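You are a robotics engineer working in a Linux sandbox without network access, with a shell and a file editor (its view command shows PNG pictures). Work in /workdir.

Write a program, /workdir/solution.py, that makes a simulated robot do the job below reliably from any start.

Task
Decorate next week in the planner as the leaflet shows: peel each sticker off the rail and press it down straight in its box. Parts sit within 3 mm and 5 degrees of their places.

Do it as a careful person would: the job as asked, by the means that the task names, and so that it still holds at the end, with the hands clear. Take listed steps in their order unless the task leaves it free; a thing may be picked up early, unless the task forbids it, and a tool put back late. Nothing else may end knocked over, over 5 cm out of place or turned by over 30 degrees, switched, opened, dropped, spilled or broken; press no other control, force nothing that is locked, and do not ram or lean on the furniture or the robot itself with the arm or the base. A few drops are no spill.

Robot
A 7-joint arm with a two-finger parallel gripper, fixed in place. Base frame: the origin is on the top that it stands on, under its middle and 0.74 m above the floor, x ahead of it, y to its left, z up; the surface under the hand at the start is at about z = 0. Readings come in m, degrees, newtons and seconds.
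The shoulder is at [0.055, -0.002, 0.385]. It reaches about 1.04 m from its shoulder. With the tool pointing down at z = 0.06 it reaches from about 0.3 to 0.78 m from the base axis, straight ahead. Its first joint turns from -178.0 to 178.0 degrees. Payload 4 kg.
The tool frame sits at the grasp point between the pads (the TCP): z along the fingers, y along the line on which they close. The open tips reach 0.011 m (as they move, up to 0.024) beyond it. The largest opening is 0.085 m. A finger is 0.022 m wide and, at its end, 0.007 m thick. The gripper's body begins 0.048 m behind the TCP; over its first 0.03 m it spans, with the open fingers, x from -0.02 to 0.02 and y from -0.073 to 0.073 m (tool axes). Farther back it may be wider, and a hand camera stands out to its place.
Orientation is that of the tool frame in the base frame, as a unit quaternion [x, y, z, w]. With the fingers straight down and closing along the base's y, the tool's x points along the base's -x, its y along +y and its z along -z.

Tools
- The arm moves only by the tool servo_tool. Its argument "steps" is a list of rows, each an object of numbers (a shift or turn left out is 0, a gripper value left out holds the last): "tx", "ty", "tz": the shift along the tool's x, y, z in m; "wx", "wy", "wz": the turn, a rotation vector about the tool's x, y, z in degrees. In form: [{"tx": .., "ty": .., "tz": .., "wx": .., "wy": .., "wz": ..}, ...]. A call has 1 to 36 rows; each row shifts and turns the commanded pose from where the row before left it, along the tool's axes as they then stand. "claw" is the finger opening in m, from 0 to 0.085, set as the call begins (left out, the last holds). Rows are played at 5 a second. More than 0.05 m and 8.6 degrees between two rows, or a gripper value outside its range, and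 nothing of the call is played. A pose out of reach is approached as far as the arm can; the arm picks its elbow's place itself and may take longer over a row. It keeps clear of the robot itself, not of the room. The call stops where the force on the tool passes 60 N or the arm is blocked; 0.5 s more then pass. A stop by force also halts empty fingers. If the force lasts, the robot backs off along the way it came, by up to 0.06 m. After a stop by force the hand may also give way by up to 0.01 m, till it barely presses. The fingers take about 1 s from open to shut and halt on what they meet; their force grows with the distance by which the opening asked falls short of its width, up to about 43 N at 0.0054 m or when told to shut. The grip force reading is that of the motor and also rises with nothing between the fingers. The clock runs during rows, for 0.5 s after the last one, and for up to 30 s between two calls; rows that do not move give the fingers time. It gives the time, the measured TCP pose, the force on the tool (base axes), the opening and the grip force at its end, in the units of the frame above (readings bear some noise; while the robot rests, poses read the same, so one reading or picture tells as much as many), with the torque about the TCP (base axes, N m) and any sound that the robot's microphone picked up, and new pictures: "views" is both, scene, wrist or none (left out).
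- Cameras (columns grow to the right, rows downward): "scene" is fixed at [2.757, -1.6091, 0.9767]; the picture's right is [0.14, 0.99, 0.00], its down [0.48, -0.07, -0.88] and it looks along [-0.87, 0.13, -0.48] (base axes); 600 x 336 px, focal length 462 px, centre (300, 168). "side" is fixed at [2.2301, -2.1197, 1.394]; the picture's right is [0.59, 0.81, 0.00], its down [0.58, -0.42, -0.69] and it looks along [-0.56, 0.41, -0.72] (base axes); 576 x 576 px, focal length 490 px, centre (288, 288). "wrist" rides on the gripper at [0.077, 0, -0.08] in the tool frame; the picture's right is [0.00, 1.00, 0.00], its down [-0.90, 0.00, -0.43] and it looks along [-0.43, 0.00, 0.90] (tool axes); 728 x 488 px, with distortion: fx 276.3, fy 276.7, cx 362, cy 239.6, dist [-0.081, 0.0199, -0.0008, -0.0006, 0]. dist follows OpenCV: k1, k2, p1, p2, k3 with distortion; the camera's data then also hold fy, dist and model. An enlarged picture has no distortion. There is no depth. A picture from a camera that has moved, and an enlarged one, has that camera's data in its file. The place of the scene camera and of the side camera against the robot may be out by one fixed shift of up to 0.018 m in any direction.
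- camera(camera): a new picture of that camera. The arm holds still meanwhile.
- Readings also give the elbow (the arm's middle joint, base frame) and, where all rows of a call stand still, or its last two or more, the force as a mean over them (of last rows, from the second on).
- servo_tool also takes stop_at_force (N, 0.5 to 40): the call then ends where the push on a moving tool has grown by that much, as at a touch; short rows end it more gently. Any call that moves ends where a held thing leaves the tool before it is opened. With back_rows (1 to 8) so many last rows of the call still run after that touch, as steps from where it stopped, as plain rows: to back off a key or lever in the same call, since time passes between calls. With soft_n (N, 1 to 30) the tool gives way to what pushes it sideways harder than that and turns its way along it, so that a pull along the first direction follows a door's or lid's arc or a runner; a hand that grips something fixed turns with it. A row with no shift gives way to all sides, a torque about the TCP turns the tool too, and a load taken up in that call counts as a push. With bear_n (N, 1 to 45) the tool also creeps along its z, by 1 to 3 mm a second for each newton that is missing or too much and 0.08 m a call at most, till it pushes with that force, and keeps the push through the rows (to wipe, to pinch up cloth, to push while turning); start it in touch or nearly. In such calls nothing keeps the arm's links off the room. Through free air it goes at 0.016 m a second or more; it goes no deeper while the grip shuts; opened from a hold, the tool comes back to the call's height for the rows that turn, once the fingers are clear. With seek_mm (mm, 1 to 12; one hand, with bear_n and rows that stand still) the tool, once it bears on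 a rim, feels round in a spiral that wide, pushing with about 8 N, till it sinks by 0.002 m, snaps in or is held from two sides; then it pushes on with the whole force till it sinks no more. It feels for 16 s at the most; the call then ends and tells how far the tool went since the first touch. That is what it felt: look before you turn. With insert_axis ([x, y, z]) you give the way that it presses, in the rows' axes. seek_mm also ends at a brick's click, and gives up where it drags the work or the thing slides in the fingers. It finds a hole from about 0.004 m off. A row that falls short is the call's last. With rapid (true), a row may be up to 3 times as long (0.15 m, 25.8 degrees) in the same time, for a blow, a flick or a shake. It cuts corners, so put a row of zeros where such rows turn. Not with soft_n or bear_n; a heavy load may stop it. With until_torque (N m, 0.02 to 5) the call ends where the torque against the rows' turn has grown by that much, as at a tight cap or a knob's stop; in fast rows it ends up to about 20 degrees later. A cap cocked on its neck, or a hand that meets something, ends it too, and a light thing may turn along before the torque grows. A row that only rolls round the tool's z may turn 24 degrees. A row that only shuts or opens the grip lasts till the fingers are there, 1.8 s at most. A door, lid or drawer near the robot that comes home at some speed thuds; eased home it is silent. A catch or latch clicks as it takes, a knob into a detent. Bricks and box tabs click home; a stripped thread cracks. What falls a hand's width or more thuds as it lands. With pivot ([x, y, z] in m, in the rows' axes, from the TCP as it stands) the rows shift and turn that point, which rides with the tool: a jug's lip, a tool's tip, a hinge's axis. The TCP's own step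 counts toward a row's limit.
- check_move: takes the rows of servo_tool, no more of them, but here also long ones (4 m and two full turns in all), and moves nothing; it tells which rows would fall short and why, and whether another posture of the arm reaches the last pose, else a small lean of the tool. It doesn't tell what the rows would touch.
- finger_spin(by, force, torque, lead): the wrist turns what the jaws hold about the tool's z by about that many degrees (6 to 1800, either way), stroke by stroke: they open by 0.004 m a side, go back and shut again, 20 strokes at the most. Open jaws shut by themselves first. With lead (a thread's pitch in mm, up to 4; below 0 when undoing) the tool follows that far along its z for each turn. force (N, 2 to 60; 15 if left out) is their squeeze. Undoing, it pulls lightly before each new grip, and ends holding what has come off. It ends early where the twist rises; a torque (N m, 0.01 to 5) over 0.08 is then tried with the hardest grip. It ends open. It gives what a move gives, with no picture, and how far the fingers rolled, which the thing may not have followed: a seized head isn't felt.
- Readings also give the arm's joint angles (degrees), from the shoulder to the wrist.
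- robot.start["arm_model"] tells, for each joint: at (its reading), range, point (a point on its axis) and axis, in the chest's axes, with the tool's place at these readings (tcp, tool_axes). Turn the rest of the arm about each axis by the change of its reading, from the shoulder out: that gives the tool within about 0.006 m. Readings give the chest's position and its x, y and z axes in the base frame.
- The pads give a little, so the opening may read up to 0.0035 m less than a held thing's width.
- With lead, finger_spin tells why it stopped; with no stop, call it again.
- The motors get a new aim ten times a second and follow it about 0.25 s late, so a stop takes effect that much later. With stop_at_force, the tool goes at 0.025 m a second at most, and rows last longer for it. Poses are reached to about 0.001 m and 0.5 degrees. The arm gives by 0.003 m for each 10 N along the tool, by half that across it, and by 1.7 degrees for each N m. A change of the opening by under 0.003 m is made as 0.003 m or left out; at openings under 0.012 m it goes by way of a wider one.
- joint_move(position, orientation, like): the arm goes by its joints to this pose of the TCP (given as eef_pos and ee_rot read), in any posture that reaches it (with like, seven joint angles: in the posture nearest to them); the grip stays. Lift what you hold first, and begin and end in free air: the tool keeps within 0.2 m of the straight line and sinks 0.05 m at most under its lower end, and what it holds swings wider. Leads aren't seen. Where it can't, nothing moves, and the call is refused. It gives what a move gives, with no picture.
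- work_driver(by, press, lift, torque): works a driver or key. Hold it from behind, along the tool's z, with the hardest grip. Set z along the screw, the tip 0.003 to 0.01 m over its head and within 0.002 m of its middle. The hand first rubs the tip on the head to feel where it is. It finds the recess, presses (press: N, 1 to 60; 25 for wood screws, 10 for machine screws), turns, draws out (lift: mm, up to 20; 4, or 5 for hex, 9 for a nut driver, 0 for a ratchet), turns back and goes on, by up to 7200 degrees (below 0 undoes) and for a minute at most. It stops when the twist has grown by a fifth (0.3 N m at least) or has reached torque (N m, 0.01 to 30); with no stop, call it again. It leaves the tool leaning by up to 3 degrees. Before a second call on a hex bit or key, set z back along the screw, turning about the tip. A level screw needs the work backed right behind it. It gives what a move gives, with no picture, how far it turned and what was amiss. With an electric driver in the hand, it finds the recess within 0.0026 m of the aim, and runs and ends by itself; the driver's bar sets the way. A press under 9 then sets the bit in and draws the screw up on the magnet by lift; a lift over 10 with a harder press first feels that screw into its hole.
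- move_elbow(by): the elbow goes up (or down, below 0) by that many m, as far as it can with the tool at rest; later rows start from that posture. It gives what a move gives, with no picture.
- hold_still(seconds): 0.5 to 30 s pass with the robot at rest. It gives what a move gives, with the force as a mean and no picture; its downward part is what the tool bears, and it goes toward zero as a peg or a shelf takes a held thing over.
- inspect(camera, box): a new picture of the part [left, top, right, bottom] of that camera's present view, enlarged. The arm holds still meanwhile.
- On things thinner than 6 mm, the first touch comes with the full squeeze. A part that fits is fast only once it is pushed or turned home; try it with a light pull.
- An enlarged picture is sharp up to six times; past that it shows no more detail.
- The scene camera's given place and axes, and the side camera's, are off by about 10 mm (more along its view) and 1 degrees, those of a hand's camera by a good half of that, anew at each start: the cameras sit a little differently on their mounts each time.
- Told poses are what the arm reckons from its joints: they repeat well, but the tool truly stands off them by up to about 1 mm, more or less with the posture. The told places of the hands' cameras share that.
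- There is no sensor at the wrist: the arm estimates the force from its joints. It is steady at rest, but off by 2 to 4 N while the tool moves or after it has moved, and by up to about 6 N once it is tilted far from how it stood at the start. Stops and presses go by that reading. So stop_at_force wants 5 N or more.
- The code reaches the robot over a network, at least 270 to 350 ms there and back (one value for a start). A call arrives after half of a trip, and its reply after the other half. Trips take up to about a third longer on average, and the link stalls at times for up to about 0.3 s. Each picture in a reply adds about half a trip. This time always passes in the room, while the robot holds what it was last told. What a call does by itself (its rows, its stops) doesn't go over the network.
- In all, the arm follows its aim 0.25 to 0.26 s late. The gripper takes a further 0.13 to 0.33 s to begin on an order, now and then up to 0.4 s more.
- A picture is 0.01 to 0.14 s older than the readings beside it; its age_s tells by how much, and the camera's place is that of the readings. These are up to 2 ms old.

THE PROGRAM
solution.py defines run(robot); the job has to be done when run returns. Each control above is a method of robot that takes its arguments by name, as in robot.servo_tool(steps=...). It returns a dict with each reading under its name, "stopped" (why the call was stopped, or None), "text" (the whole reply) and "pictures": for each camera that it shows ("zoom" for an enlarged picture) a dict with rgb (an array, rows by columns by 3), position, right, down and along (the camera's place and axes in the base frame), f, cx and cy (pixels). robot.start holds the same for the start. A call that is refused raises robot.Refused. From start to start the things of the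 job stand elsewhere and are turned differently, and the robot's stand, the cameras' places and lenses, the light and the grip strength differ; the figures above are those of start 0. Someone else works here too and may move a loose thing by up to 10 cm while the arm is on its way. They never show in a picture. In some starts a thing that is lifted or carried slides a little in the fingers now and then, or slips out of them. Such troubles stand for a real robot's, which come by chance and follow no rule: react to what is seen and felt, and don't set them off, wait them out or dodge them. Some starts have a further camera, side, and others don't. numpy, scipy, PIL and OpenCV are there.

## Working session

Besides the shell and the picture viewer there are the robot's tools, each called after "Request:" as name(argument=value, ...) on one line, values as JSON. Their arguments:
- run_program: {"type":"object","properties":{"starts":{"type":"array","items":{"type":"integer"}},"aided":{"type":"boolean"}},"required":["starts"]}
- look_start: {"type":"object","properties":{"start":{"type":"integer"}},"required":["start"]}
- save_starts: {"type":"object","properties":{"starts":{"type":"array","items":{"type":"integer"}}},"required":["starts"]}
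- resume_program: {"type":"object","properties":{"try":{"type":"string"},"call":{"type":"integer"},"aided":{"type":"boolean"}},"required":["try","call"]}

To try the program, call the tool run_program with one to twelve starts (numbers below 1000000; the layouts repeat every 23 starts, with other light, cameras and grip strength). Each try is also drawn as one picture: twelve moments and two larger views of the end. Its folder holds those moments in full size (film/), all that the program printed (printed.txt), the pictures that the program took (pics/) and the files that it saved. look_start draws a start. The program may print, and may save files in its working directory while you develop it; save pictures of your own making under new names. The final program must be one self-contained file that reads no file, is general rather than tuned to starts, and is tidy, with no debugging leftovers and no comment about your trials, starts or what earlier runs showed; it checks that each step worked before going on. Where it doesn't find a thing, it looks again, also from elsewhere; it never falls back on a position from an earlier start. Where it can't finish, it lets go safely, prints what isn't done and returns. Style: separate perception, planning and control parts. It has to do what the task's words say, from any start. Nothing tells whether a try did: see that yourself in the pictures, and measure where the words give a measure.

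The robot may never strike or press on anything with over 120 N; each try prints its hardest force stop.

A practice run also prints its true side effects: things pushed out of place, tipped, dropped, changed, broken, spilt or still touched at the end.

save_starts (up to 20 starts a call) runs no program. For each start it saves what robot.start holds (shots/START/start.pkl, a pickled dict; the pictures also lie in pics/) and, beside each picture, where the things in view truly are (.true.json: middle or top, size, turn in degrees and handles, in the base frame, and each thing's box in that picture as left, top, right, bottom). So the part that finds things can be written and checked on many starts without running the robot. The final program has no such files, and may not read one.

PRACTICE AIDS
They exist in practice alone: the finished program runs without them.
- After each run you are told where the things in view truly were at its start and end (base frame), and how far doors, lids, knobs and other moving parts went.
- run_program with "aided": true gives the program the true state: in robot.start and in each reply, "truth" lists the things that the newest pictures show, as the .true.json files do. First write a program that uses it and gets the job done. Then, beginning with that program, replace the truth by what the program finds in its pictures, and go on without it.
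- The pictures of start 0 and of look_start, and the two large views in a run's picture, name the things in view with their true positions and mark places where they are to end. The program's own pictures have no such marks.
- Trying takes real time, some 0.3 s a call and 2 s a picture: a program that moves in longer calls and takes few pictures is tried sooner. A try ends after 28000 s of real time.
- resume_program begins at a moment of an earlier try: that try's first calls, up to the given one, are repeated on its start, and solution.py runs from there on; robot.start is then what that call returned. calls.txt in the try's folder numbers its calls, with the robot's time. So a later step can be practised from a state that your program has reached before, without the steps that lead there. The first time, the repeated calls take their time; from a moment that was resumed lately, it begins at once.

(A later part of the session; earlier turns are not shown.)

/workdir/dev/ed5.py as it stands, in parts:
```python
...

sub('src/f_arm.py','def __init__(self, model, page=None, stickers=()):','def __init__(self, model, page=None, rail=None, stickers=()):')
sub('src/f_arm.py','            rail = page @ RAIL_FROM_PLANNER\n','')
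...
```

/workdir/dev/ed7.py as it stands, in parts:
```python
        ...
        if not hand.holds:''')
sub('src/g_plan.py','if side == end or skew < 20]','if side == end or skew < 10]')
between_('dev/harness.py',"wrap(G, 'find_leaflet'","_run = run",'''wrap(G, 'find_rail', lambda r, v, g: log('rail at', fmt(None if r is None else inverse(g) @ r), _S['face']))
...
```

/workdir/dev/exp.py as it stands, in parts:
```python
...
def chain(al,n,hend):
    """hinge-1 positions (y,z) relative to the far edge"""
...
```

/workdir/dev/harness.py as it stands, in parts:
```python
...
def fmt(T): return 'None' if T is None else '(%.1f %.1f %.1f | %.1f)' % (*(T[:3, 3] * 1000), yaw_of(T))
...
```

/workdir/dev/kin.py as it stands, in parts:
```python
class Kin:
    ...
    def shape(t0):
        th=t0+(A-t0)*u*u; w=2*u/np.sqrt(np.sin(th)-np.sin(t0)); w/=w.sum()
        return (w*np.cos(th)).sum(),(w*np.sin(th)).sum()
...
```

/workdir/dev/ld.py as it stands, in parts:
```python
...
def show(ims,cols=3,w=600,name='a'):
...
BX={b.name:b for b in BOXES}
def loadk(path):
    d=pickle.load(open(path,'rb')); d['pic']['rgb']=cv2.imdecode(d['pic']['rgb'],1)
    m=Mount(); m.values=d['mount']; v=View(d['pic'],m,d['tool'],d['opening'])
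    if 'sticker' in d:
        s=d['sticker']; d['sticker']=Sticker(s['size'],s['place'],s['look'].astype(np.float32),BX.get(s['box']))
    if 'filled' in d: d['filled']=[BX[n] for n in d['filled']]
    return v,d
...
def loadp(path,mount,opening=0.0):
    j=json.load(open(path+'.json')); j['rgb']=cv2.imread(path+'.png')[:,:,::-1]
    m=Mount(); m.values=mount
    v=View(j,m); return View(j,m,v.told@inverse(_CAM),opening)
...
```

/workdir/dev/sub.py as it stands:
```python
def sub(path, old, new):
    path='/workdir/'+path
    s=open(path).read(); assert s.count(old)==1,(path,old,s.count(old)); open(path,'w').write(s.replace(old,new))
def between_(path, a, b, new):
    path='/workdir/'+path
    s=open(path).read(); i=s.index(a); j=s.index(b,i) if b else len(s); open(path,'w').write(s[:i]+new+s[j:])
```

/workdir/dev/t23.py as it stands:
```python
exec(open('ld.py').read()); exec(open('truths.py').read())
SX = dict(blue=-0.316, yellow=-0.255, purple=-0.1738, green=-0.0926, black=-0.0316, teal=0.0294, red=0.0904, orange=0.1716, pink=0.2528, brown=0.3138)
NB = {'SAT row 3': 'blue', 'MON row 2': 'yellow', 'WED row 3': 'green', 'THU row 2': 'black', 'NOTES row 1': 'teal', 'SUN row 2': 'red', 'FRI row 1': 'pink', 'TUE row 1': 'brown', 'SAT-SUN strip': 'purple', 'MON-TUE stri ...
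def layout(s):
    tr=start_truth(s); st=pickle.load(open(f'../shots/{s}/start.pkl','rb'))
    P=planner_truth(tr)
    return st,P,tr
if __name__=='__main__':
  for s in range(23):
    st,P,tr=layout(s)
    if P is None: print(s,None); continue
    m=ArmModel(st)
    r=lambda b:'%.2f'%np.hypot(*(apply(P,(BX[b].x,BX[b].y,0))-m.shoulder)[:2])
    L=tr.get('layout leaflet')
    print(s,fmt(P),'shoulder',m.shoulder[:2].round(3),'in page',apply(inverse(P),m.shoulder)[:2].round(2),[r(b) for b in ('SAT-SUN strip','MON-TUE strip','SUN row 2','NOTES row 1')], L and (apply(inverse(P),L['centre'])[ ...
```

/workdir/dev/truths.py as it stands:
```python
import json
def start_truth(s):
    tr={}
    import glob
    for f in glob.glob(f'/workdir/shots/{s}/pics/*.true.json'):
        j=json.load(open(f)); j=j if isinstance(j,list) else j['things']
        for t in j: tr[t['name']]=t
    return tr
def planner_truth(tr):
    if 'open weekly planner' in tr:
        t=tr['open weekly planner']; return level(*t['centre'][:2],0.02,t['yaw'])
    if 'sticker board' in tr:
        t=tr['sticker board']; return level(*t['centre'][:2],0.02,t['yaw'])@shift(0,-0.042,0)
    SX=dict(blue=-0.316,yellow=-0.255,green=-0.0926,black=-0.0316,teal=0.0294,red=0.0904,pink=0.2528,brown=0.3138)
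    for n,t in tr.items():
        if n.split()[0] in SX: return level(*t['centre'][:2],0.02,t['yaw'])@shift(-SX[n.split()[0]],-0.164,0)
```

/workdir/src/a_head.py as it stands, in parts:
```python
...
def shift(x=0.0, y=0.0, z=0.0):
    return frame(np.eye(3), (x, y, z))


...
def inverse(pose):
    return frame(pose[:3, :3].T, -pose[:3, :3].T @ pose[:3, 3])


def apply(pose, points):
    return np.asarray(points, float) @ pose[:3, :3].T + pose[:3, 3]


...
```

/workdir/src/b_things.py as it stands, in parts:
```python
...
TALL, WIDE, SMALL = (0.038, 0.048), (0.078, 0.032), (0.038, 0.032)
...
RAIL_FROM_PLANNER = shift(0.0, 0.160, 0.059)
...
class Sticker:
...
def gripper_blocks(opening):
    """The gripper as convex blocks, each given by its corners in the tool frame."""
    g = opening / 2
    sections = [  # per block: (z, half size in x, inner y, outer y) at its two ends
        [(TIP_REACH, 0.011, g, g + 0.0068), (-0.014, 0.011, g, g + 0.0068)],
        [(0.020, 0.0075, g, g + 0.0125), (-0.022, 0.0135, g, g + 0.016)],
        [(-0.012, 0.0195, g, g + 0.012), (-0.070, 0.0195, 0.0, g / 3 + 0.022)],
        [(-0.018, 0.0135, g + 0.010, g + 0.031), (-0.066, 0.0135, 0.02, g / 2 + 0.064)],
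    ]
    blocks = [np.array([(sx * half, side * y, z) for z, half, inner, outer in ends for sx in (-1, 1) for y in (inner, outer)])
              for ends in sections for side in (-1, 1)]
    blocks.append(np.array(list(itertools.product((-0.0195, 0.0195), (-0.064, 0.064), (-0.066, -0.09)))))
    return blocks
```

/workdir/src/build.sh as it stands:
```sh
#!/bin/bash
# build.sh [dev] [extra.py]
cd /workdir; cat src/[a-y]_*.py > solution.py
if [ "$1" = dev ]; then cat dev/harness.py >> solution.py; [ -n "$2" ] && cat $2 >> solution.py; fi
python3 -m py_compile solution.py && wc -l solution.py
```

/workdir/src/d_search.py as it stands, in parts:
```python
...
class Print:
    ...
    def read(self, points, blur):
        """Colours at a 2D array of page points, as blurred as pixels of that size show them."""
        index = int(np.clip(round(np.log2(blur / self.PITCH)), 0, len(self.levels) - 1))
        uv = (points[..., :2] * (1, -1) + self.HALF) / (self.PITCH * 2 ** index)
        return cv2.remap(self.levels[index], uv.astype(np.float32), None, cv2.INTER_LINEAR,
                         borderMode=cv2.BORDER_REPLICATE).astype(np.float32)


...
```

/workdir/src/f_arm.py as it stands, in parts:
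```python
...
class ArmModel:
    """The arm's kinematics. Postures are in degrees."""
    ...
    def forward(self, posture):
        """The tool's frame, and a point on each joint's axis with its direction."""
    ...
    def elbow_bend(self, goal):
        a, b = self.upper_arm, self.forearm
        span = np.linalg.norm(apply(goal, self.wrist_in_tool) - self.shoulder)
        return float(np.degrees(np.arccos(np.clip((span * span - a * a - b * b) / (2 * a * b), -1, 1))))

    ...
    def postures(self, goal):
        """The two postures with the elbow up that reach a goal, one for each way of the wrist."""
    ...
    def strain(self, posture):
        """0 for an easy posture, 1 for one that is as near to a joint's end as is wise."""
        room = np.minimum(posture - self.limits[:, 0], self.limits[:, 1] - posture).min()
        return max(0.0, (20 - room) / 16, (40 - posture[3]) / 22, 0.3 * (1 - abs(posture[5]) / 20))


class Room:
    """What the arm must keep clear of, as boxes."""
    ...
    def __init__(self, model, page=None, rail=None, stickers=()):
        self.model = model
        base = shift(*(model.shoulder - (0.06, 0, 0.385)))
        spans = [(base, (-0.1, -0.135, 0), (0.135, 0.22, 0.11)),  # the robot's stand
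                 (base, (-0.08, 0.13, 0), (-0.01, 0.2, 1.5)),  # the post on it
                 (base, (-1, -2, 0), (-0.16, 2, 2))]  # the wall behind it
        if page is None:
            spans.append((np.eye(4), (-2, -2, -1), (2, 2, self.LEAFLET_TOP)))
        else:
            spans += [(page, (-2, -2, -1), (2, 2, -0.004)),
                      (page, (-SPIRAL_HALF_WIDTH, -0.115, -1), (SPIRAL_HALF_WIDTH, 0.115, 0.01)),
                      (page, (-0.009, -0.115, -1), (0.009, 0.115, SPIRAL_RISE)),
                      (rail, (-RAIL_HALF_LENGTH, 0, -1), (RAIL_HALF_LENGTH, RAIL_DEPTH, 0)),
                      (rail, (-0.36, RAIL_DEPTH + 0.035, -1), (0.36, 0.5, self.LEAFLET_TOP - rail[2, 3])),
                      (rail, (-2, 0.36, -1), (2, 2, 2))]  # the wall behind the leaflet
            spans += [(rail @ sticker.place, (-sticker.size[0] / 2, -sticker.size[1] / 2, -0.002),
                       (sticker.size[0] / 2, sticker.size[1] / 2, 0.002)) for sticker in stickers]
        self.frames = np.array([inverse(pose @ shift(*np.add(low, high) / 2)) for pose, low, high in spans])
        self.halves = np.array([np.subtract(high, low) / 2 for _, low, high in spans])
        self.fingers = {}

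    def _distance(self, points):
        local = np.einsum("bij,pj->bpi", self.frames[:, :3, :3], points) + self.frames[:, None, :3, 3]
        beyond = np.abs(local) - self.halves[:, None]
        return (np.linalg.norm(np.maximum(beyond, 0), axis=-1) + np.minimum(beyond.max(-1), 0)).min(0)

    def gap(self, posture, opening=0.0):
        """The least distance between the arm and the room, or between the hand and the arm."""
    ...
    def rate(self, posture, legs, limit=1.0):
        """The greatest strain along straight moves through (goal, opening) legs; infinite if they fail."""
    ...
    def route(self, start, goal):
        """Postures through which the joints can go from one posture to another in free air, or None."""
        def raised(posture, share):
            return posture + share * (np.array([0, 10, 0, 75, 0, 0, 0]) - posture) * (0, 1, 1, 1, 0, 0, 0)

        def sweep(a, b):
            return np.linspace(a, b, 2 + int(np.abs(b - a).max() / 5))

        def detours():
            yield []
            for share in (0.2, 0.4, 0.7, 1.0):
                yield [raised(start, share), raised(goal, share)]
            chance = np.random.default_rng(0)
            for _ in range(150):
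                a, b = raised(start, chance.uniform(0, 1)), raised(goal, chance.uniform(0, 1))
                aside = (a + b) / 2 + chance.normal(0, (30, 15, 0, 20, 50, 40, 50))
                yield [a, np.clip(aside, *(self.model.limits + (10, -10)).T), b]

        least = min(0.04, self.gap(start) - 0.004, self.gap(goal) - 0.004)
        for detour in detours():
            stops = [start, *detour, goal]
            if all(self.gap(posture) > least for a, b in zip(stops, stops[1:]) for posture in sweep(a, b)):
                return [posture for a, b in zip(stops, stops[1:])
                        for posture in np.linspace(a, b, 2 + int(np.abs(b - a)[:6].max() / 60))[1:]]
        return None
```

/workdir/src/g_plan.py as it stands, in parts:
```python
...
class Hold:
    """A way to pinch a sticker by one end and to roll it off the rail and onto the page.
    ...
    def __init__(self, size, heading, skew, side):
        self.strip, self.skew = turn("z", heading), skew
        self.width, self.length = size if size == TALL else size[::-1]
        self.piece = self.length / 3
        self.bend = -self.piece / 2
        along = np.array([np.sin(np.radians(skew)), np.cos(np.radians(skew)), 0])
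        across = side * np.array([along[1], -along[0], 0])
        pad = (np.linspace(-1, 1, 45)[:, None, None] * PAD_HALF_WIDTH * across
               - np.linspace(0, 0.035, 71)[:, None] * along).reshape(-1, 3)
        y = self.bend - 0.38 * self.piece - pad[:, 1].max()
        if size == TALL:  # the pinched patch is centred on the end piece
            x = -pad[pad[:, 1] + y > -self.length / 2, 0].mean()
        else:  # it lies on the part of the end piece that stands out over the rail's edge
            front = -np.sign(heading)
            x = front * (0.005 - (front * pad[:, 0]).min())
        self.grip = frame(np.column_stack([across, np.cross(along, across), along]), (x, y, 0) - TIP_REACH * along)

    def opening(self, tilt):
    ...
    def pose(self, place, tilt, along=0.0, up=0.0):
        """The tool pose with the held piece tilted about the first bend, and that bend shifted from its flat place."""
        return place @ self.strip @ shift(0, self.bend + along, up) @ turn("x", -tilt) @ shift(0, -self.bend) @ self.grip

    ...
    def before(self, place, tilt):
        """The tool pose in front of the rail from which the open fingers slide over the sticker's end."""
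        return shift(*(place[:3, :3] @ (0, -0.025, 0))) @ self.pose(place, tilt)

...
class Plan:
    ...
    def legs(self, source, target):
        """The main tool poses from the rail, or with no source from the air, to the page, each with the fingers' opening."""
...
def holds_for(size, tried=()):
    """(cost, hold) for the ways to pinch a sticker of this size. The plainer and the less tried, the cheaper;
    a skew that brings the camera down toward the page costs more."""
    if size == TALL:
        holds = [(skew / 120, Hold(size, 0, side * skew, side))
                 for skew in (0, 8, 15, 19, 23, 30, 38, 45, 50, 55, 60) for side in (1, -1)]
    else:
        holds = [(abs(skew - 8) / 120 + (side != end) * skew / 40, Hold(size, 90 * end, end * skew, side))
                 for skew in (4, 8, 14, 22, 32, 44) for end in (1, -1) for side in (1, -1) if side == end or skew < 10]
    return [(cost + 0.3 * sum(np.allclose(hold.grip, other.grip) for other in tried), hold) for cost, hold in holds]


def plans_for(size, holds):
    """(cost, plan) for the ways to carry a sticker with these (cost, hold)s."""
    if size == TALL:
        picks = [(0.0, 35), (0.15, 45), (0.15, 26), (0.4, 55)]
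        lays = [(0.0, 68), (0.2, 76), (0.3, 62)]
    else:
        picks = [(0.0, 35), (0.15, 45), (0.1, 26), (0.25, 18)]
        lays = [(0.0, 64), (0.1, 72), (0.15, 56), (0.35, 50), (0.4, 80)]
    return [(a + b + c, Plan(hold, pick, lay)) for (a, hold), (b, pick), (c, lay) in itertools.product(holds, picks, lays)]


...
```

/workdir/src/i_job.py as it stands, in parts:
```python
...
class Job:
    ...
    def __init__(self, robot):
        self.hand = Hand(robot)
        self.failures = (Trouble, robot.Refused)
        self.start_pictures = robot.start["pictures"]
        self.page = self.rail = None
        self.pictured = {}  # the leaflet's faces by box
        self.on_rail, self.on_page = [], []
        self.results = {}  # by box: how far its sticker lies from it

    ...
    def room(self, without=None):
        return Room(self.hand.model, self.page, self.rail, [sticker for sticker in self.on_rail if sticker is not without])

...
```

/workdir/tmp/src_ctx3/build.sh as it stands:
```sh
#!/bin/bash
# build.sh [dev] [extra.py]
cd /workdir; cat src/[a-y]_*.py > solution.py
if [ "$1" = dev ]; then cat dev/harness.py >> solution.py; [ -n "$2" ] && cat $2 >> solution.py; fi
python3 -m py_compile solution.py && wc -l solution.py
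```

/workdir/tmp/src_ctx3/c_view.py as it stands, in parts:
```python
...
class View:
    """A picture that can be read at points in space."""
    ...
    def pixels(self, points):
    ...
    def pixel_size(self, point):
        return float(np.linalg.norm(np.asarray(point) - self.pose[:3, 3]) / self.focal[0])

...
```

```bash
cd /workdir/dev; cat > t31.py <<'E'
exec(open('fake.py').read().split("class Fake")[0])
def table(n,col):
    st,P,tr=layout(n); m=ArmModel(st); R=P@RAIL_FROM_PLANNER
    S={c:Sticker(BX[b].size,shift(SX[c],0.004 if BX[b].size==TALL else 0.0025),None,BX[b]) for b,c in NB.items()}
    s=S[col]; room=Room(m,P,R,[k for c,k in S.items() if c!=col and (s.size==TALL or k.size==WIDE)])
    print(n,col,'shoulder in page',apply(inverse(P),m.shoulder).round(3), m.limits[[1,3,5]].ravel())
    def f(legs):
        bends=[m.elbow_bend(g) for g,_ in legs]
        ps=m.postures(legs[0][0]); r=min([room.rate(p,legs) for p in ps],default=9)
        return '%4.1f(%3d-%3d)'%(min(r,9),min(bends),max(bends))
    hs=[(0,side*k,side) for side in(1,-1) for k in(0,8,15,19,23,30,38)] if s.size==TALL else [(90*e,e*k,sd) for e in(1,-1) for k,sd in ((4,e),(8,e),(8,-e),(14,e),(22,e),(32,e),(44,e))]
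    for h in hs:
        hold=Hold(s.size,*h); a=[];b=[]
        for pick in (12,18,26,35,45): a.append(f(Plan(hold,pick,68).legs(R@s.place,P@s.box.place)[:4]))
        for lay in ((62,68,76,84) if s.size==TALL else (50,64,80,88)): b.append(f(Plan(hold,35,lay).legs(None,P@s.box.place)))
        print('%-13s'%str(h),' '.join(a),'|',' '.join(b))
table(2,'blue'); table(2,'purple')
E
python3 t31.py
```

```text
2 blue shoulder in page [-0.48  -0.095  0.365] [-126.  126.    2.  145. -117.  117.]
(0, 0, 1)      9.0(133-140)  9.0(138-145)  9.0(145-151)  9.0(152-157)  9.0(157-159) |  0.0( 65- 67)  0.0( 67- 69)  0.0( 68- 70)  0.0( 68- 70)
(0, 8, 1)      9.0(137-144)  9.0(143-150)  9.0(150-157)  9.0(158-165)  9.0(166-170) |  0.0( 77- 79)  0.0( 79- 81)  0.0( 80- 81)  0.0( 80- 81)
(0, 15, 1)     9.0(140-148)  9.0(146-154)  9.0(154-162)  9.0(163-176)  9.0(176-180) |  0.0( 86- 88)  0.0( 88- 90)  0.0( 90- 91)  0.0( 89- 90)
(0, 19, 1)     9.0(141-149)  9.0(147-155)  9.0(155-165)  9.0(165-180)  9.0(180-180) |  0.0( 91- 93)  0.0( 92- 94)  0.1( 94- 95)  0.2( 94- 95)
(0, 23, 1)     9.0(142-150)  9.0(148-157)  9.0(156-166)  9.0(167-180)  9.0(180-180) |  0.0( 95- 98)  0.1( 97- 99)  0.3( 99-100)  0.3( 99-100)
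(0, 30, 1)     9.0(143-152)  9.0(149-158)  9.0(157-167)  9.0(166-180)  9.0(180-180) |  0.0(102-106)  0.0(104-106)  0.1(105-107)  0.3(106-107)
(0, 38, 1)     9.0(142-151)  9.0(148-157)  9.0(155-165)  9.0(162-180)  9.0(168-180) |  0.0(108-113)  0.0(110-114)  0.0(112-114)  0.1(112-114)
(0, 0, -1)     9.0(133-140)  9.0(138-144)  9.0(145-151)  9.0(152-157)  9.0(157-159) |  0.0( 65- 67)  0.0( 67- 69)  0.5( 68- 70)  9.0( 68- 70)
(0, -8, -1)    9.0(128-134)  9.0(133-139)  9.0(139-144)  9.0(145-149)  9.0(149-151) |  0.0( 50- 53)  0.2( 53- 55)  0.7( 55- 56)  9.0( 54- 56)
(0, -15, -1)   9.0(124-129)  9.0(128-133)  9.0(133-138)  9.0(138-142)  9.0(142-143) |  0.2( 33- 38)  0.4( 37- 40)  0.8( 40- 41)  9.0( 39- 41)
(0, -19, -1)   9.0(121-126)  9.0(125-130)  9.0(130-134)  9.0(135-138)  9.0(138-139) |  0.9( 18- 26)  0.6( 24- 28)  0.8( 28- 30)  9.0( 27- 30)
(0, -23, -1)   9.0(118-124)  9.0(122-127)  9.0(127-131)  9.0(131-134)  9.0(134-136) |  9.0(  0-  0)  9.0(  0-  7)  9.0(  4- 12)  9.0(  5- 12)
(0, -30, -1)   9.0(113-118)  9.0(117-121)  9.0(121-125)  9.0(124-127)  9.0(127-129) |  9.0(  0-  0)  9.0(  0-  0)  9.0(  0-  0)  9.0(  0-  0)
(0, -38, -1)   9.0(107-112)  9.0(110-115)  9.0(114-118)  9.0(117-120)  9.0(119-121) |  9.0(  0-  0)  9.0(  0-  0)  9.0(  0-  0)  9.0(  0-  0)
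2 purple shoulder in page [-0.48  -0.095  0.365] [-126.  126.    2.  145. -117.  117.]
(90, 4, 1)     9.0( 14- 31)  9.0( 29- 40)  9.0( 43- 50)  9.0( 56- 61)  9.0( 69- 74) |  9.0(  0-  0)  9.0(  0-  0)  9.0( 12- 54)  0.0( 43- 71)
(90, 8, 1)     9.0( 22- 35)  9.0( 34- 43)  9.0( 47- 53)  0.1( 59- 64)  0.0( 72- 76) |  9.0(  0-  0)  9.0(  0-  0)  9.0( 10- 54)  0.0( 43- 70)
(90, 8, -1)    9.0( 21- 35)  9.0( 34- 43)  9.0( 47- 53)  0.1( 59- 64)  0.0( 72- 76) |  9.0(  0-  0)  9.0(  0-  0)  9.0(  9- 53)  0.0( 42- 70)
(90, 14, 1)    9.0( 31- 41)  9.0( 40- 48)  0.6( 52- 57)  0.0( 63- 68)  0.0( 75- 80) |  9.0(  0-  0)  9.0(  0-  0)  9.0(  5- 53)  0.0( 41- 69)
(90, 22, 1)    9.0( 41- 49)  9.0( 48- 55)  0.3( 58- 63)  0.0( 69- 74)  0.0( 80- 85) |  9.0(  0-  0)  9.0(  0-  0)  9.0(  0- 51)  0.0( 38- 67)
(90, 32, 1)    9.0( 52- 58)  9.0( 58- 63)  0.0( 66- 71)  0.0( 75- 80)  0.0( 85- 91) |  9.0(  0-  0)  9.0(  0-  0)  9.0(  0- 48)  0.4( 31- 64)
(90, 44, 1)    0.4( 64- 69)  0.1( 69- 73)  0.0( 75- 80)  0.0( 83- 88)  0.0( 91- 97) |  9.0(  0-  0)  9.0(  0-  0)  9.0(  0- 44)  9.0( 16- 58)
(-90, -4, -1)  9.0(130-139)  9.0(134-144)  9.0(140-149)  9.0(144-152)  9.0(146-152) |  0.0(113-123)  0.3( 96-110)  0.0( 70- 91)  0.0( 53- 79)
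(-90, -8, -1)  9.0(133-142)  9.0(137-147)  9.0(143-152)  9.0(148-156)  9.0(150-157) |  0.0(112-122)  0.3( 95-109)  0.0( 69- 90)  0.0( 52- 79)
(-90, -8, 1)   9.0(133-142)  9.0(138-147)  9.0(143-152)  9.0(148-156)  9.0(150-157) |  0.0(112-122)  0.3( 95-109)  0.0( 69- 90)  0.0( 52- 79)
(-90, -14, -1)  9.0(136-146)  9.0(141-151)  9.0(148-158)  9.0(153-162)  9.0(156-163) |  0.0(110-120)  0.3( 94-107)  0.0( 68- 89)  0.0( 51- 78)
(-90, -22, -1)  9.0(140-150)  9.0(145-156)  9.0(152-163)  9.0(158-171)  9.0(162-172) |  0.0(106-116)  0.1( 91-104)  0.0( 66- 86)  0.0( 49- 75)
(-90, -32, -1)  9.0(143-153)  9.0(148-159)  9.0(155-167)  9.0(161-180)  9.0(165-180) |  0.0( 98-109)  0.0( 85- 98)  0.0( 61- 82)  0.0( 45- 72)
(-90, -44, -1)  9.0(142-151)  9.0(147-156)  9.0(152-161)  9.0(157-166)  9.0(159-167) |  0.0( 87- 97)  0.0( 75- 89)  0.0( 53- 74)  0.1( 37- 65)
```

```bash
cd /workdir/dev; cat > t32.py <<'E'
exec(open('fake.py').read().split("class Fake")[0])
def parts(self,posture,opening):
    self.gap(posture,opening)
    tool, joints, _ = self.model.forward(posture)
    hand = apply(tool, np.vstack([self.fingers[opening], self.BULK[:, :3]])); radii = np.r_[np.zeros(len(self.fingers[opening])), self.BULK[:, 3]]
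    forearm = np.linspace(joints[3], joints[5], 5)
    trunk = np.vstack([np.linspace(joints[1] - (0, 0, 0.28), joints[1], 6), np.linspace(joints[1], joints[3], 7)])
    own = np.linalg.norm(hand[:, None] - trunk, axis=-1).min(1) - radii - 0.07
    d=self._distance(hand)-radii; i=d.argmin()
    local = np.einsum("bij,j->bi", self.frames[:, :3, :3], hand[i]) + self.frames[:, :3, 3]; b=np.linalg.norm(np.maximum(np.abs(local)-self.halves,0),axis=1).argmin()
    return 'hand %.0f(pt%d box%d) fore %.0f own %.0f'%(d.min()*1000,i-len(hand),b,(self._distance(forearm).min()-0.06)*1000,own.min()*1000)
for n in (2,18):
    st,P,tr=layout(n); m=ArmModel(st); R=P@RAIL_FROM_PLANNER; room=Room(m,P,R,[]); print(n,fmt(P),m.shoulder)
    src=R@shift(SX['blue'],0.004)
    for sk in (-15,-19):
      for pick in (12,18,26,35):
        legs=Plan(Hold(TALL,0,sk,-1),pick,68).legs(src,P@BX['SAT row 3'].place)
        for p in m.postures(legs[1][0])[:2]:
            if m.strain(p)<1.6: print(sk,pick,p.round(),'%.1f'%m.strain(p),parts(room,p,legs[1][1]))
E
python3 t32.py
```

```text
2 (334.0 402.0 20.0 | 45.0) [ 0.0618 -0.0051  0.385 ]
-15 12 [ 23.  85.   1. 124. -61.  63. -67.] 0.0 hand -56(pt-3 box0) fore 72 own 39
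-15 12 [ 23.  85.   1. 124. 119. -63. 113.] 0.0 hand -55(pt-3 box0) fore 72 own 39
-15 18 [ 25.  80.   1. 129. -65.  58. -67.] 0.2 hand -40(pt-3 box0) fore 105 own 42
-15 18 [ 25.  80.   1. 129. 115. -58. 113.] 0.2 hand -40(pt-3 box0) fore 106 own 42
-15 26 [ 28.  74.   1. 134. -72.  53. -68.] 0.6 hand -26(pt-11 box0) fore 129 own 44
-15 26 [ 28.  74.   1. 134. 108. -53. 112.] 0.6 hand -27(pt-11 box0) fore 129 own 43
-15 35 [ 34.  66.   1. 139. -79.  48. -70.] 0.9 hand -25(pt-11 box0) fore 147 own 51
-15 35 [ 34.  66.   1. 139. 101. -48. 110.] 0.9 hand -25(pt-11 box0) fore 147 own 50
-19 12 [ 25.  84.   1. 122. -58.  64. -72.] 0.0 hand -55(pt-3 box0) fore 71 own 50
-19 12 [ 25.  84.   1. 122. 122. -64. 108.] 0.0 hand -55(pt-3 box0) fore 71 own 49
-19 18 [ 27.  79.   1. 126. -61.  60. -73.] 0.0 hand -39(pt-3 box0) fore 103 own 52
-19 18 [ 27.  79.   1. 126. 119. -60. 107.] 0.0 hand -39(pt-3 box0) fore 104 own 52
-19 26 [ 30.  73.   1. 131. -66.  54. -75.] 0.4 hand -22(pt-11 box0) fore 137 own 53
-19 26 [ 30.  73.   1. 131. 114. -54. 105.] 0.4 hand -23(pt-11 box0) fore 137 own 53
-19 35 [ 36.  66.   1. 135. -72.  49. -79.] 0.6 hand -23(pt-11 box0) fore 152 own 61
-19 35 [ 36.  66.   1. 135. 108. -49. 101.] 0.6 hand -23(pt-11 box0) fore 152 own 60
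18 (333.7 401.3 20.0 | 45.0) [0.0653 0.0008 0.3849]
-15 12 [ 22.  85.   0. 124. -61.  62. -67.] 0.0 hand -55(pt-3 box0) fore 72 own 38
-15 12 [ 22.  85.   0. 124. 119. -62. 113.] 0.0 hand -55(pt-3 box0) fore 72 own 38
-15 18 [ 24.  80.   0. 129. -65.  58. -67.] 0.2 hand -40(pt-3 box0) fore 105 own 41
-15 18 [ 24.  80.   0. 129. 115. -58. 113.] 0.2 hand -40(pt-3 box0) fore 106 own 41
-15 26 [ 28.  74.   1. 134. -72.  53. -68.] 0.6 hand -33(pt-11 box0) fore 126 own 43
-15 26 [ 28.  74.   1. 134. 108. -53. 112.] 0.6 hand -33(pt-11 box0) fore 126 own 42
-15 35 [ 34.  67.   0. 139. -80.  48. -69.] 0.9 hand -31(pt-64 box0) fore 144 own 50
-15 35 [ 34.  67.   0. 139. 100. -48. 111.] 0.9 hand -31(pt-64 box0) fore 144 own 50
-19 12 [ 25.  84.   0. 122. -58.  64. -72.] 0.0 hand -55(pt-3 box0) fore 71 own 49
-19 12 [ 25.  84.   0. 122. 122. -64. 108.] 0.0 hand -55(pt-3 box0) fore 71 own 48
-19 18 [ 27.  79.   0. 126. -61.  59. -73.] 0.1 hand -39(pt-3 box0) fore 103 own 51
-19 18 [ 27.  79.   0. 126. 119. -59. 107.] 0.1 hand -39(pt-3 box0) fore 104 own 51
-19 26 [ 30.  73.   1. 131. -66.  54. -75.] 0.4 hand -29(pt-11 box0) fore 134 own 53
-19 26 [ 30.  73.   1. 131. 114. -54. 105.] 0.4 hand -30(pt-11 box0) fore 134 own 52
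-19 35 [ 36.  66.   1. 136. -72.  49. -79.] 0.7 hand -27(pt-64 box0) fore 149 own 60
-19 35 [ 36.  66.   1. 136. 108. -49. 101.] 0.7 hand -27(pt-64 box0) fore 149 own 59
```

View /workdir/shots/2/pics/000_scene.png

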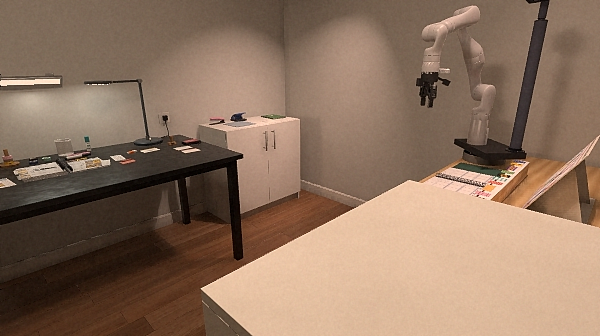

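```bash
cd /workdir/dev; cat > t33.py <<'E'
exec(open('ld.py').read())
ims=[]
def box(im,v,lo,hi,b,k,o,col=(0,255,0)):
    c=np.array(list(itertools.product(*zip(lo,hi))))+b; p=(v.pixels(c)-o)*k
    for i in range(8):
        for j in (1,2,4):
            if not i&j: cv2.line(im,tuple(np.round(p[i]).astype(int)),tuple(np.round(p[i|j]).astype(int)),col,1)
for n in (2,16,18,0,1,5,7,14):
    st=pickle.load(open(f'../shots/{n}/start.pkl','rb')); m=ArmModel(st); b=m.shoulder-(0.06,0,0.385)
    for name,p in st['pictures'].items():
        if name=='wrist': continue
        v=View(p); c=v.pixels(np.array([0.02,0.05,0.08])); h=0.26/v.pixel_size([0,0,0])
        if not(0<c[0]<v.rgb.shape[1] and 0<c[1]<v.rgb.shape[0]) or h<48: continue
        k=150/h; o=c-h
        im=cv2.warpAffine(v.rgb,np.array([[k,0,-k*o[0]],[0,k,-k*o[1]]]),(300,300),flags=cv2.INTER_CUBIC); im=255*(im.clip(0,255)/255)**0.55
        box(im,v,(-0.1,-0.135,0),(0.135,0.22,0.11),b,k,o); cv2.putText(im,f'{n}{name}',(3,14),0,0.5,(255,255,0)); ims.append(im)
show(ims[:8],4,300)
E
python3 t33.py
```

```text
(no output)
```

View /workdir/pics/a.png

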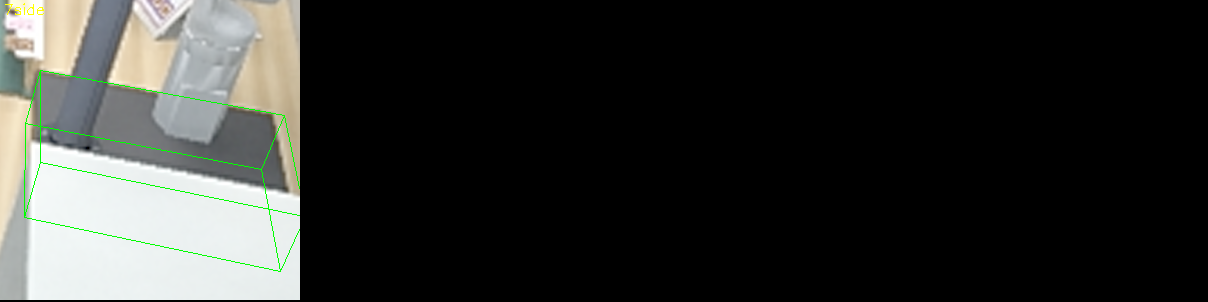

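```bash
cd /workdir/dev; cat > t34.py <<'E'
exec(open('t33.py').read().split("for n in")[0])
st=pickle.load(open(f'../shots/16/start.pkl','rb')); m=ArmModel(st); b=m.shoulder-(0.06,0,0.385); print(b)
mount=loadk('../runs/022_start16/025_spot.pkl')[1]['mount']
c=[]
for f in sorted(glob.glob('../runs/022_start16/pics/*_wrist.png')):
    v=loadp(f[:-4],mount); pts=np.array([[0.135,0.22,0.1],[0.135,0.1,0.1],[0.03,0.22,0.1]])+b; u=v.pixels(pts)
    if (u>10).all() and (u<(718,478)).all() and v.read(pts[None])[1].all(): c.append((v.pixel_size(pts[0]),f,v.pose[:3,3]))
c.sort(key=lambda x:x[0]); seen=[]
for ps,f,p in c:
    if any(np.linalg.norm(p-q)<0.12 for q in seen): continue
    seen.append(p); v=loadp(f[:-4],mount); cc=v.pixels(np.array([0.09,0.18,0.08])); h=min(0.17/v.pixel_size([0.1,0.2,0.1]),200); k=200/h; o=cc-h
    im=cv2.warpAffine(v.rgb,np.array([[k,0,-k*o[0]],[0,k,-k*o[1]]]),(400,400),flags=cv2.INTER_CUBIC); im=255*(im.clip(0,255)/255)**0.55
    box(im,v,(-0.1,-0.135,0),(0.135,0.22,0.11),b,k,o); ims.append(im); print(f[-14:],p.round(2))
    if len(ims)==6: break
show(ims,3,400)
E
python3 t34.py
```

```text
[ 0.0038 -0.0041 -0.0001]
/049_wrist.png [0.35 0.17 0.4 ]
/392_wrist.png [ 0.4  -0.19  0.05]
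/388_wrist.png [ 0.42 -0.19  0.18]
/423_wrist.png [0.52 0.1  0.52]
/383_wrist.png [ 0.52 -0.02  0.52]
```

View /workdir/pics/a.png

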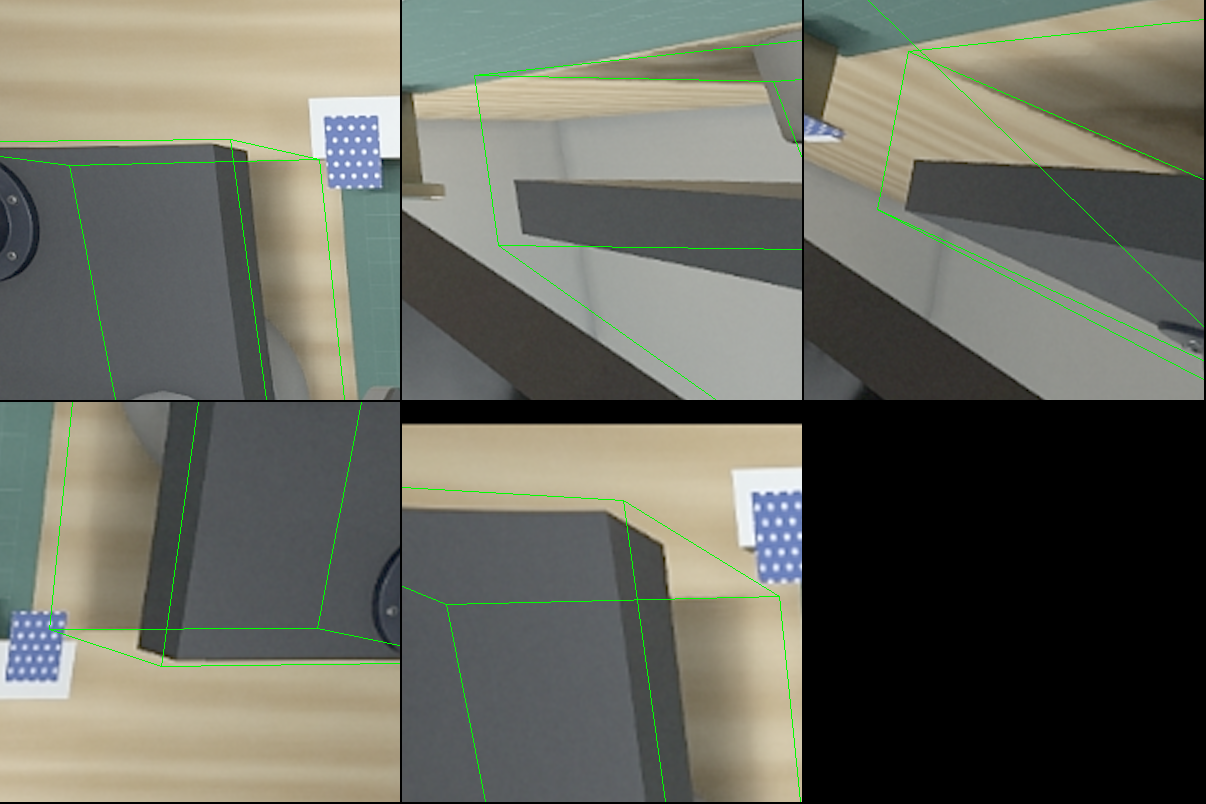

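```bash
cd /workdir/dev; cat > t35.py <<'E'
exec(open('t33.py').read().split("for n in")[0])
mount=loadk('../runs/022_start16/025_spot.pkl')[1]['mount']
obs={'049':((214,144),(247,152)),'392':((120,233),(113,181)),'388':((101,209),(110,161)),'423':((178,257),(138,246)),'383':((205,110),(263,145))}
V={}
for n in obs:
    v=loadp(f'../runs/022_start16/pics/{n}_wrist',mount); cc=v.pixels(np.array([0.09,0.18,0.08])); h=min(0.17/v.pixel_size([0.1,0.2,0.1]),200); V[n]=(v,200/h,cc-h)
for j in (0,1):
    r=least_squares(lambda p:np.concatenate([(V[n][0].pixels(p)-V[n][2])*V[n][1]-obs[n][j] for n in obs]),[0.13,0.21,0.1]); print(r.x,np.abs(r.fun).max())
for n in range(23):
    st=pickle.load(open(f'../shots/{n}/start.pkl','rb')); m=ArmModel(st); print(n,m.points[0].round(4),np.round(st['chest position'],3),m.shoulder.round(3),end=' | ')
E
python3 t35.py
```

```text
[0.1222 0.2141 0.1028] 1.5086803422518642
[0.1228 0.2132 0.0705] 1.6006842262780197
0 [ 0.0601 -0.0001  0.2565] [ 0.    -0.     0.385] [ 0.055 -0.002  0.385] | 1 [ 0.06   -0.0001  0.2565] [-0.    -0.     0.385] [ 0.063 -0.004  0.385] | 2 [ 0.0599 -0.0001  0.2567] [-0.    -0.     0.385] [ 0.062 -0.005  0.385] | 3 [ 0.0599 -0.0001  0.2566] [-0.    -0.     0.385] [ 0.064 -0.004  0.385] | 4 [0.06   0.0002 0.2564] [0.    0.    0.385] [ 0.065 -0.002  0.385] | 5 [ 0.0599 -0.      0.2565] [-0.    -0.     0.385] [ 0.061 -0.005  0.385] | 6 [ 0.06   -0.      0.2564] [ 0.    -0.     0.385] [ 0.059 -0.005  0.385] | 7 [0.0599 0.0002 0.2563] [-0.     0.     0.385] [ 0.059 -0.005  0.385] | 8 [0.0601 0.     0.2564] [ 0.    -0.     0.385] [ 0.058 -0.005  0.385] | 9 [0.0601 0.0001 0.2567] [0.    0.    0.385] [ 0.064 -0.003  0.385] | 10 [0.0601 0.0002 0.2565] [0.    0.    0.385] [ 0.058 -0.005  0.385] | 11 [ 0.06   -0.      0.2566] [-0.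    -0.     0.385] [ 0.061 -0.005  0.385] | 12 [0.06   0.0001 0.2565] [0.    0.    0.385] [ 0.056 -0.003  0.385] | 13 [ 0.06   -0.0001  0.2565] [ 0.    -0.     0.385] [ 0.061 -0.005  0.385] | 14 [0.0598 0.     0.2565] [-0.     0.     0.385] [ 0.059 -0.005  0.385] | 15 [ 0.0602 -0.0001  0.2565] [ 0.    -0.     0.385] [ 0.062 -0.005  0.385] | 16 [ 0.0602 -0.0001  0.2566] [ 0.    -0.     0.385] [ 0.064 -0.004  0.385] | 17 [0.06   0.0001 0.2566] [0.    0.    0.385] [ 0.059 -0.005  0.385] | 18 [ 0.06   -0.0001  0.2566] [-0.    -0.     0.385] [0.065 0.001 0.385] | 19 [ 0.0599 -0.0001  0.2568] [-0.    -0.     0.385] [ 0.06  -0.006  0.385] | 20 [0.0601 0.0001 0.2565] [0.    0.    0.385] [ 0.058 -0.005  0.385] | 21 [ 0.0598 -0.      0.2565] [-0.    -0.     0.385] [ 0.058 -0.005  0.385] | 22 [ 0.06   -0.0001  0.2567] [-0.    -0.     0.385] [ 0.059 -0.005  0.385] | 
```

```bash
cd /workdir/dev; cat > ed8.py <<'E'
from sub import *
sub('src/f_arm.py','''        base = shift(*(model.shoulder - (0.06, 0, 0.385)))
        spans = [(base, (-0.1, -0.135, 0), (0.135, 0.22, 0.11)),  # the robot's stand''','''        base = shift(*(model.points[0, :2] - (0.06, 0)))
        spans = [(base, (-0.1, -0.135, 0), (0.125, 0.216, 0.105)),  # the robot's stand''')
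sub('src/f_arm.py','(page, (-2, -2, -1), (2, 2, -0.004))','(page, (-2, -2, -1), (2, 2, -0.003))')
between_('src/b_things.py','        [(-0.018, 0.0135','\n\n\n' if False else None,'''        [(-0.018, 0.0135, g + 0.010, g + 0.031), (-0.066, 0.0135, 0.02, g / 2 + 0.064)],
        [(-0.066, 0.0135, 0.0, g / 3 + 0.064), (-0.077, 0.0135, 0.0, g / 3 + 0.063)],
        [(-0.077, 0.0195, 0.0, 0.058), (-0.095, 0.0195, 0.0, 0.04)],
    ]
    return [np.array([(sx * half, side * y, z) for z, half, inner, outer in ends for sx in (-1, 1) for y in (inner, outer)])
            for ends in sections for side in (-1, 1)]
''')
sub('src/g_plan.py','''        y = self.bend - 0.38 * self.piece - pad[:, 1].max()
''','''        y = self.bend - 0.006 - pad[:, 1].max()
''')
sub('src/g_plan.py','''            x = front * (0.005 - (front * pad[:, 0]).min())
''','''            x = front * (0.005 - (front * pad[:, 0]).min())
            y = min(y, self.bend - 0.010 - pad[np.abs(pad[:, 0] + x) < self.width / 2, 1].max())
''')
sub('src/g_plan.py','(0, -0.025, 0)','(0, -0.013 if self.length == TALL[1] else -0.02, 0)')
sub('src/g_plan.py','(0, 8, 15, 19, 23, 30, 38, 45, 50, 55, 60)','(0, 8, 15, 18, 21, 25, 30, 38, 45, 50, 55, 60)')
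sub('src/g_plan.py','lays = [(0.0, 68), (0.2, 76), (0.3, 62)]','lays = [(0.0, 68), (0.2, 76), (0.3, 62), (0.45, 84)]')
sub('src/g_plan.py','(0.35, 50), (0.4, 80)]','(0.35, 50), (0.25, 80), (0.4, 86)]')
sub('src/g_plan.py','picks = [(0.0, 35), (0.15, 45), (0.15, 26), (0.4, 55)]','picks = [(0.0, 35), (0.15, 45), (0.15, 26), (0.4, 55), (0.4, 18)]')
E
python3 ed8.py; tail -16 ../src/b_things.py; (python3 fake.py 0 1 4 5 7 > ../tmp/f1.txt 2>&1 &) ; python3 fake.py 2 16 18 19 17 > ../tmp/f2.txt 2>&1; sleep 2; cat ../tmp/f1.txt ../tmp/f2.txt
```

```text
BOXES += [Box("WED strip", COLUMNS[3], STRIP_ROW, SMALL)]


def gripper_blocks(opening):
    """The gripper as convex blocks, each given by its corners in the tool frame."""
    g = opening / 2
    sections = [  # per block: (z, half size in x, inner y, outer y) at its two ends
        [(TIP_REACH, 0.011, g, g + 0.0068), (-0.014, 0.011, g, g + 0.0068)],
        [(0.020, 0.0075, g, g + 0.0125), (-0.022, 0.0135, g, g + 0.016)],
        [(-0.012, 0.0195, g, g + 0.012), (-0.070, 0.0195, 0.0, g / 3 + 0.022)],
        [(-0.018, 0.0135, g + 0.010, g + 0.031), (-0.066, 0.0135, 0.02, g / 2 + 0.064)],
        [(-0.066, 0.0135, 0.0, g / 3 + 0.064), (-0.077, 0.0135, 0.0, g / 3 + 0.063)],
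        [(-0.077, 0.0195, 0.0, 0.058), (-0.095, 0.0195, 0.0, 0.04)],
    ]
    return [np.array([(sx * half, side * y, z) for z, half, inner, outer in ends for sx in (-1, 1) for y in (inner, outer)])
            for ends in sections for side in (-1, 1)]
0 10/10 t612 cpu6 st0.5 blu 45, yel 0, gre 15, bla 15, tea 15, red 38, pin 45, bro 55, pur R-8l56, ora R-8
1 10/10 t575 cpu5 st0.1 blu -60, yel -50, gre -30, bla -15, tea -30, red -8, pin 0, bro -15, pur L8, ora L14l50
4 10/10 t587 cpu6 st0.9 blu 45, yel 0, gre 15, bla 18, tea 15, red 45, pin 50, bro 60p45, pur R-8l56, ora R-8
5 10/10 t584 cpu5 st0.7 blu 30, yel 0, gre 0, bla 8, tea 8, red 25, pin 38, bro 50, pur R-14, ora R-8
7 10/10 t571 cpu6 st0.1 blu -60, yel -50, gre -30, bla -15, tea -30, red -8, pin 0, bro -15, pur L8, ora L14l50
2 10/10 t594 cpu18 st1.0 blu!ay for the arm, yel -25, gre 0, bla 0, tea -8, red 0, pin 15, bro 18, blu -18p55, pur L8l86, ora R-44l72
16 10/10 t586 cpu7 st0.7 blu -21p26, yel -25, gre 0, bla 0, tea -15, red 0, pin 8, bro 15, pur L8l86, ora R-44
18 10/10 t613 cpu29 st1.0 blu!ay for the arm, yel -25, gre 0, bla 0, tea -8, red 0, pin 15, bro 15, blu!ay for the arm, pur L8l86, ora R-44l72, blu -21p55
19 10/10 t606 cpu6 st0.6 blu 55, yel 0, gre 21, bla 25, tea 21, red 50, pin 55, bro 60p45, pur R-8l50, ora R-8
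17 10/10 t585 cpu6 st0.9 blu 45, yel 0, gre 15, bla 18, tea 15, red 45, pin 50, bro 60p45, pur R-8l56, ora R-8
```

```bash
cd /workdir/dev; cat > t32b.py <<'E'
exec(open('t32.py').read().split("for n in (2")[0])
for n in (2,18):
    st,P,tr=layout(n); m=ArmModel(st); R=P@RAIL_FROM_PLANNER; room=Room(m,P,R,[])
    src=R@shift(SX['blue'],0.004)
    for sk in (-18,-21,-23):
      print(n,sk,'lay bends',[round(m.elbow_bend(Hold(TALL,0,sk,-1).pose(P@BX['SAT row 3'].place,t))) for t in (62,68,76,84)])
      for pick in (26,35,45,55):
        legs=Plan(Hold(TALL,0,sk,-1),pick,68).legs(src,P@BX['SAT row 3'].place)
        print('  ',pick,end=' ')
        for i in (0,1,2):
          for p in m.postures(legs[i][0])[:1]: print('b%.0f'%p[3],parts(room,p,legs[i][1]).replace('fore','f'),end=' | ')
        print()
E
python3 t32b.py
```

```text
2 -18 lay bends [26, 30, 32, 33]
   26 b136 hand 5(pt-148 box0) f 174 own 56 | b132 hand -18(pt-56 box0) f 141 own 56 | b132 hand -14(pt-3 box0) f 133 own 61 | 
   35 b140 hand 20(pt-164 box0) f 196 own 63 | b137 hand -15(pt-96 box0) f 157 own 64 | b137 hand -8(pt-60 box0) f 151 own 70 | 
   45 b141 hand 26(pt-2 box1) f 194 own 73 | b140 hand -9(pt-152 box0) f 177 own 73 | b140 hand -4(pt-148 box0) f 173 own 80 | 
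   55 b141 hand 12(pt-2 box1) f 164 own 85 | b140 hand 2(pt-160 box0) f 164 own 86 | b140 hand 8(pt-2 box1) f 155 own 95 | 
2 -21 lay bends [9, 17, 21, 22]
   26 b134 hand 5(pt-148 box0) f 177 own 63 | b130 hand -15(pt-56 box0) f 143 own 63 | b130 hand -13(pt-3 box0) f 138 own 68 | 
   35 b137 hand 21(pt-160 box0) f 198 own 70 | b134 hand -12(pt-96 box0) f 160 own 71 | b134 hand -5(pt-60 box0) f 154 own 77 | 
   45 b138 hand 32(pt-2 box1) f 202 own 78 | b137 hand -7(pt-148 box0) f 178 own 78 | b137 hand -1(pt-148 box0) f 174 own 87 | 
   55 b138 hand 18(pt-2 box1) f 171 own 89 | b137 hand 4(pt-160 box0) f 174 own 90 | b137 hand 11(pt-156 box0) f 166 own 99 | 
2 -23 lay bends [0, 0, 8, 10]
   26 b132 hand 5(pt-148 box0) f 180 own 68 | b128 hand -13(pt-3 box0) f 141 own 68 | b128 hand -13(pt-3 box0) f 141 own 73 | 
   35 b135 hand 21(pt-160 box0) f 200 own 75 | b132 hand -10(pt-60 box0) f 162 own 75 | b132 hand -2(pt-60 box0) f 156 own 82 | 
   45 b136 hand 33(pt-172 box0) f 208 own 81 | b135 hand -7(pt-148 box0) f 179 own 81 | b135 hand 1(pt-148 box0) f 174 own 89 | 
   55 b136 hand 22(pt-2 box1) f 173 own 92 | b135 hand 5(pt-160 box0) f 181 own 93 | b135 hand 12(pt-152 box0) f 174 own 102 | 
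18 -18 lay bends [30, 34, 36, 37]
   26 b136 hand 5(pt-148 box0) f 173 own 55 | b132 hand -19(pt-60 box0) f 140 own 55 | b133 hand -14(pt-3 box0) f 133 own 61 | 
   35 b140 hand 20(pt-150 box0) f 196 own 62 | b137 hand -16(pt-100 box0) f 156 own 63 | b137 hand -9(pt-60 box0) f 150 own 69 | 
   45 b140 hand -9(pt-152 box0) f 177 own 72 | b140 hand -5(pt-148 box0) f 172 own 79 | 
   55 b140 hand 7(pt-2 box1) f 155 own 95 | 
18 -21 lay bends [19, 23, 27, 28]
   26 b134 hand 5(pt-148 box0) f 177 own 62 | b130 hand -16(pt-60 box0) f 143 own 62 | b130 hand -13(pt-3 box0) f 138 own 68 | 
   35 b137 hand 21(pt-164 box0) f 198 own 69 | b134 hand -13(pt-96 box0) f 160 own 70 | b134 hand -6(pt-60 box0) f 153 own 76 | 
   45 b139 hand 31(pt-2 box1) f 202 own 77 | b137 hand -7(pt-152 box0) f 178 own 77 | b137 hand -2(pt-148 box0) f 173 own 86 | 
   55 b138 hand 17(pt-2 box1) f 170 own 88 | b138 hand 3(pt-160 box0) f 173 own 89 | b137 hand 10(pt-156 box0) f 166 own 98 | 
18 -23 lay bends [0, 13, 18, 19]
   26 b132 hand 5(pt-148 box0) f 179 own 67 | b128 hand -13(pt-60 box0) f 141 own 67 | b128 hand -13(pt-3 box0) f 141 own 73 | 
   35 b135 hand 21(pt-160 box0) f 199 own 74 | b132 hand -11(pt-96 box0) f 162 own 74 | b132 hand -3(pt-60 box0) f 155 own 81 | 
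   45 b137 hand 32(pt-172 box0) f 207 own 80 | b135 hand -7(pt-148 box0) f 178 own 80 | b135 hand 0(pt-148 box0) f 174 own 88 | 
   55 b136 hand 22(pt-2 box1) f 172 own 91 | b136 hand 4(pt-160 box0) f 180 own 92 | b135 hand 11(pt-156 box0) f 173 own 101 | 
```

```bash
cd /workdir/dev; cat > ed9.py <<'E'
from sub import *
between_('src/f_arm.py','            chance = np.random','        least = min(','''            chance, (low, high) = np.random.default_rng(0), (self.model.limits + (5, -5)).T
            for spread in np.linspace(0.3, 1.0, 300):
                yield [np.clip(raised(end, chance.uniform(0, spread)) + spread * chance.normal(0, (35, 15, 0, 20, 40, 30, 40)), low, high)
                       for end in (start, goal)]

''')
sub('src/f_arm.py','''            if all(self.gap(posture) > least for a, b in zip(stops, stops[1:]) for posture in sweep(a, b)):''',
'''            if all(self.gap(posture) > least for posture in itertools.chain(detour, *map(sweep, stops, stops[1:]))):''')
E
python3 ed9.py; (python3 fake.py 18 > ../tmp/f1.txt 2>&1 &) ; python3 fake.py 2 > ../tmp/f2.txt 2>&1; sleep 4; cat ../tmp/f1.txt ../tmp/f2.txt; cd ..; src/build.sh dev
```

```text
18 10/10 t585 cpu8 st1.0 blu -21p55, yel -25, gre 0, bla 0, tea -8, red 0, pin 15, bro 15, pur L8l86, ora R-44l72
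2 10/10 t585 cpu8 st1.0 blu -18p55, yel -25, gre 0, bla 0, tea -8, red 0, pin 15, bro 18, pur L8l86, ora R-44l72
1619 solution.py
```

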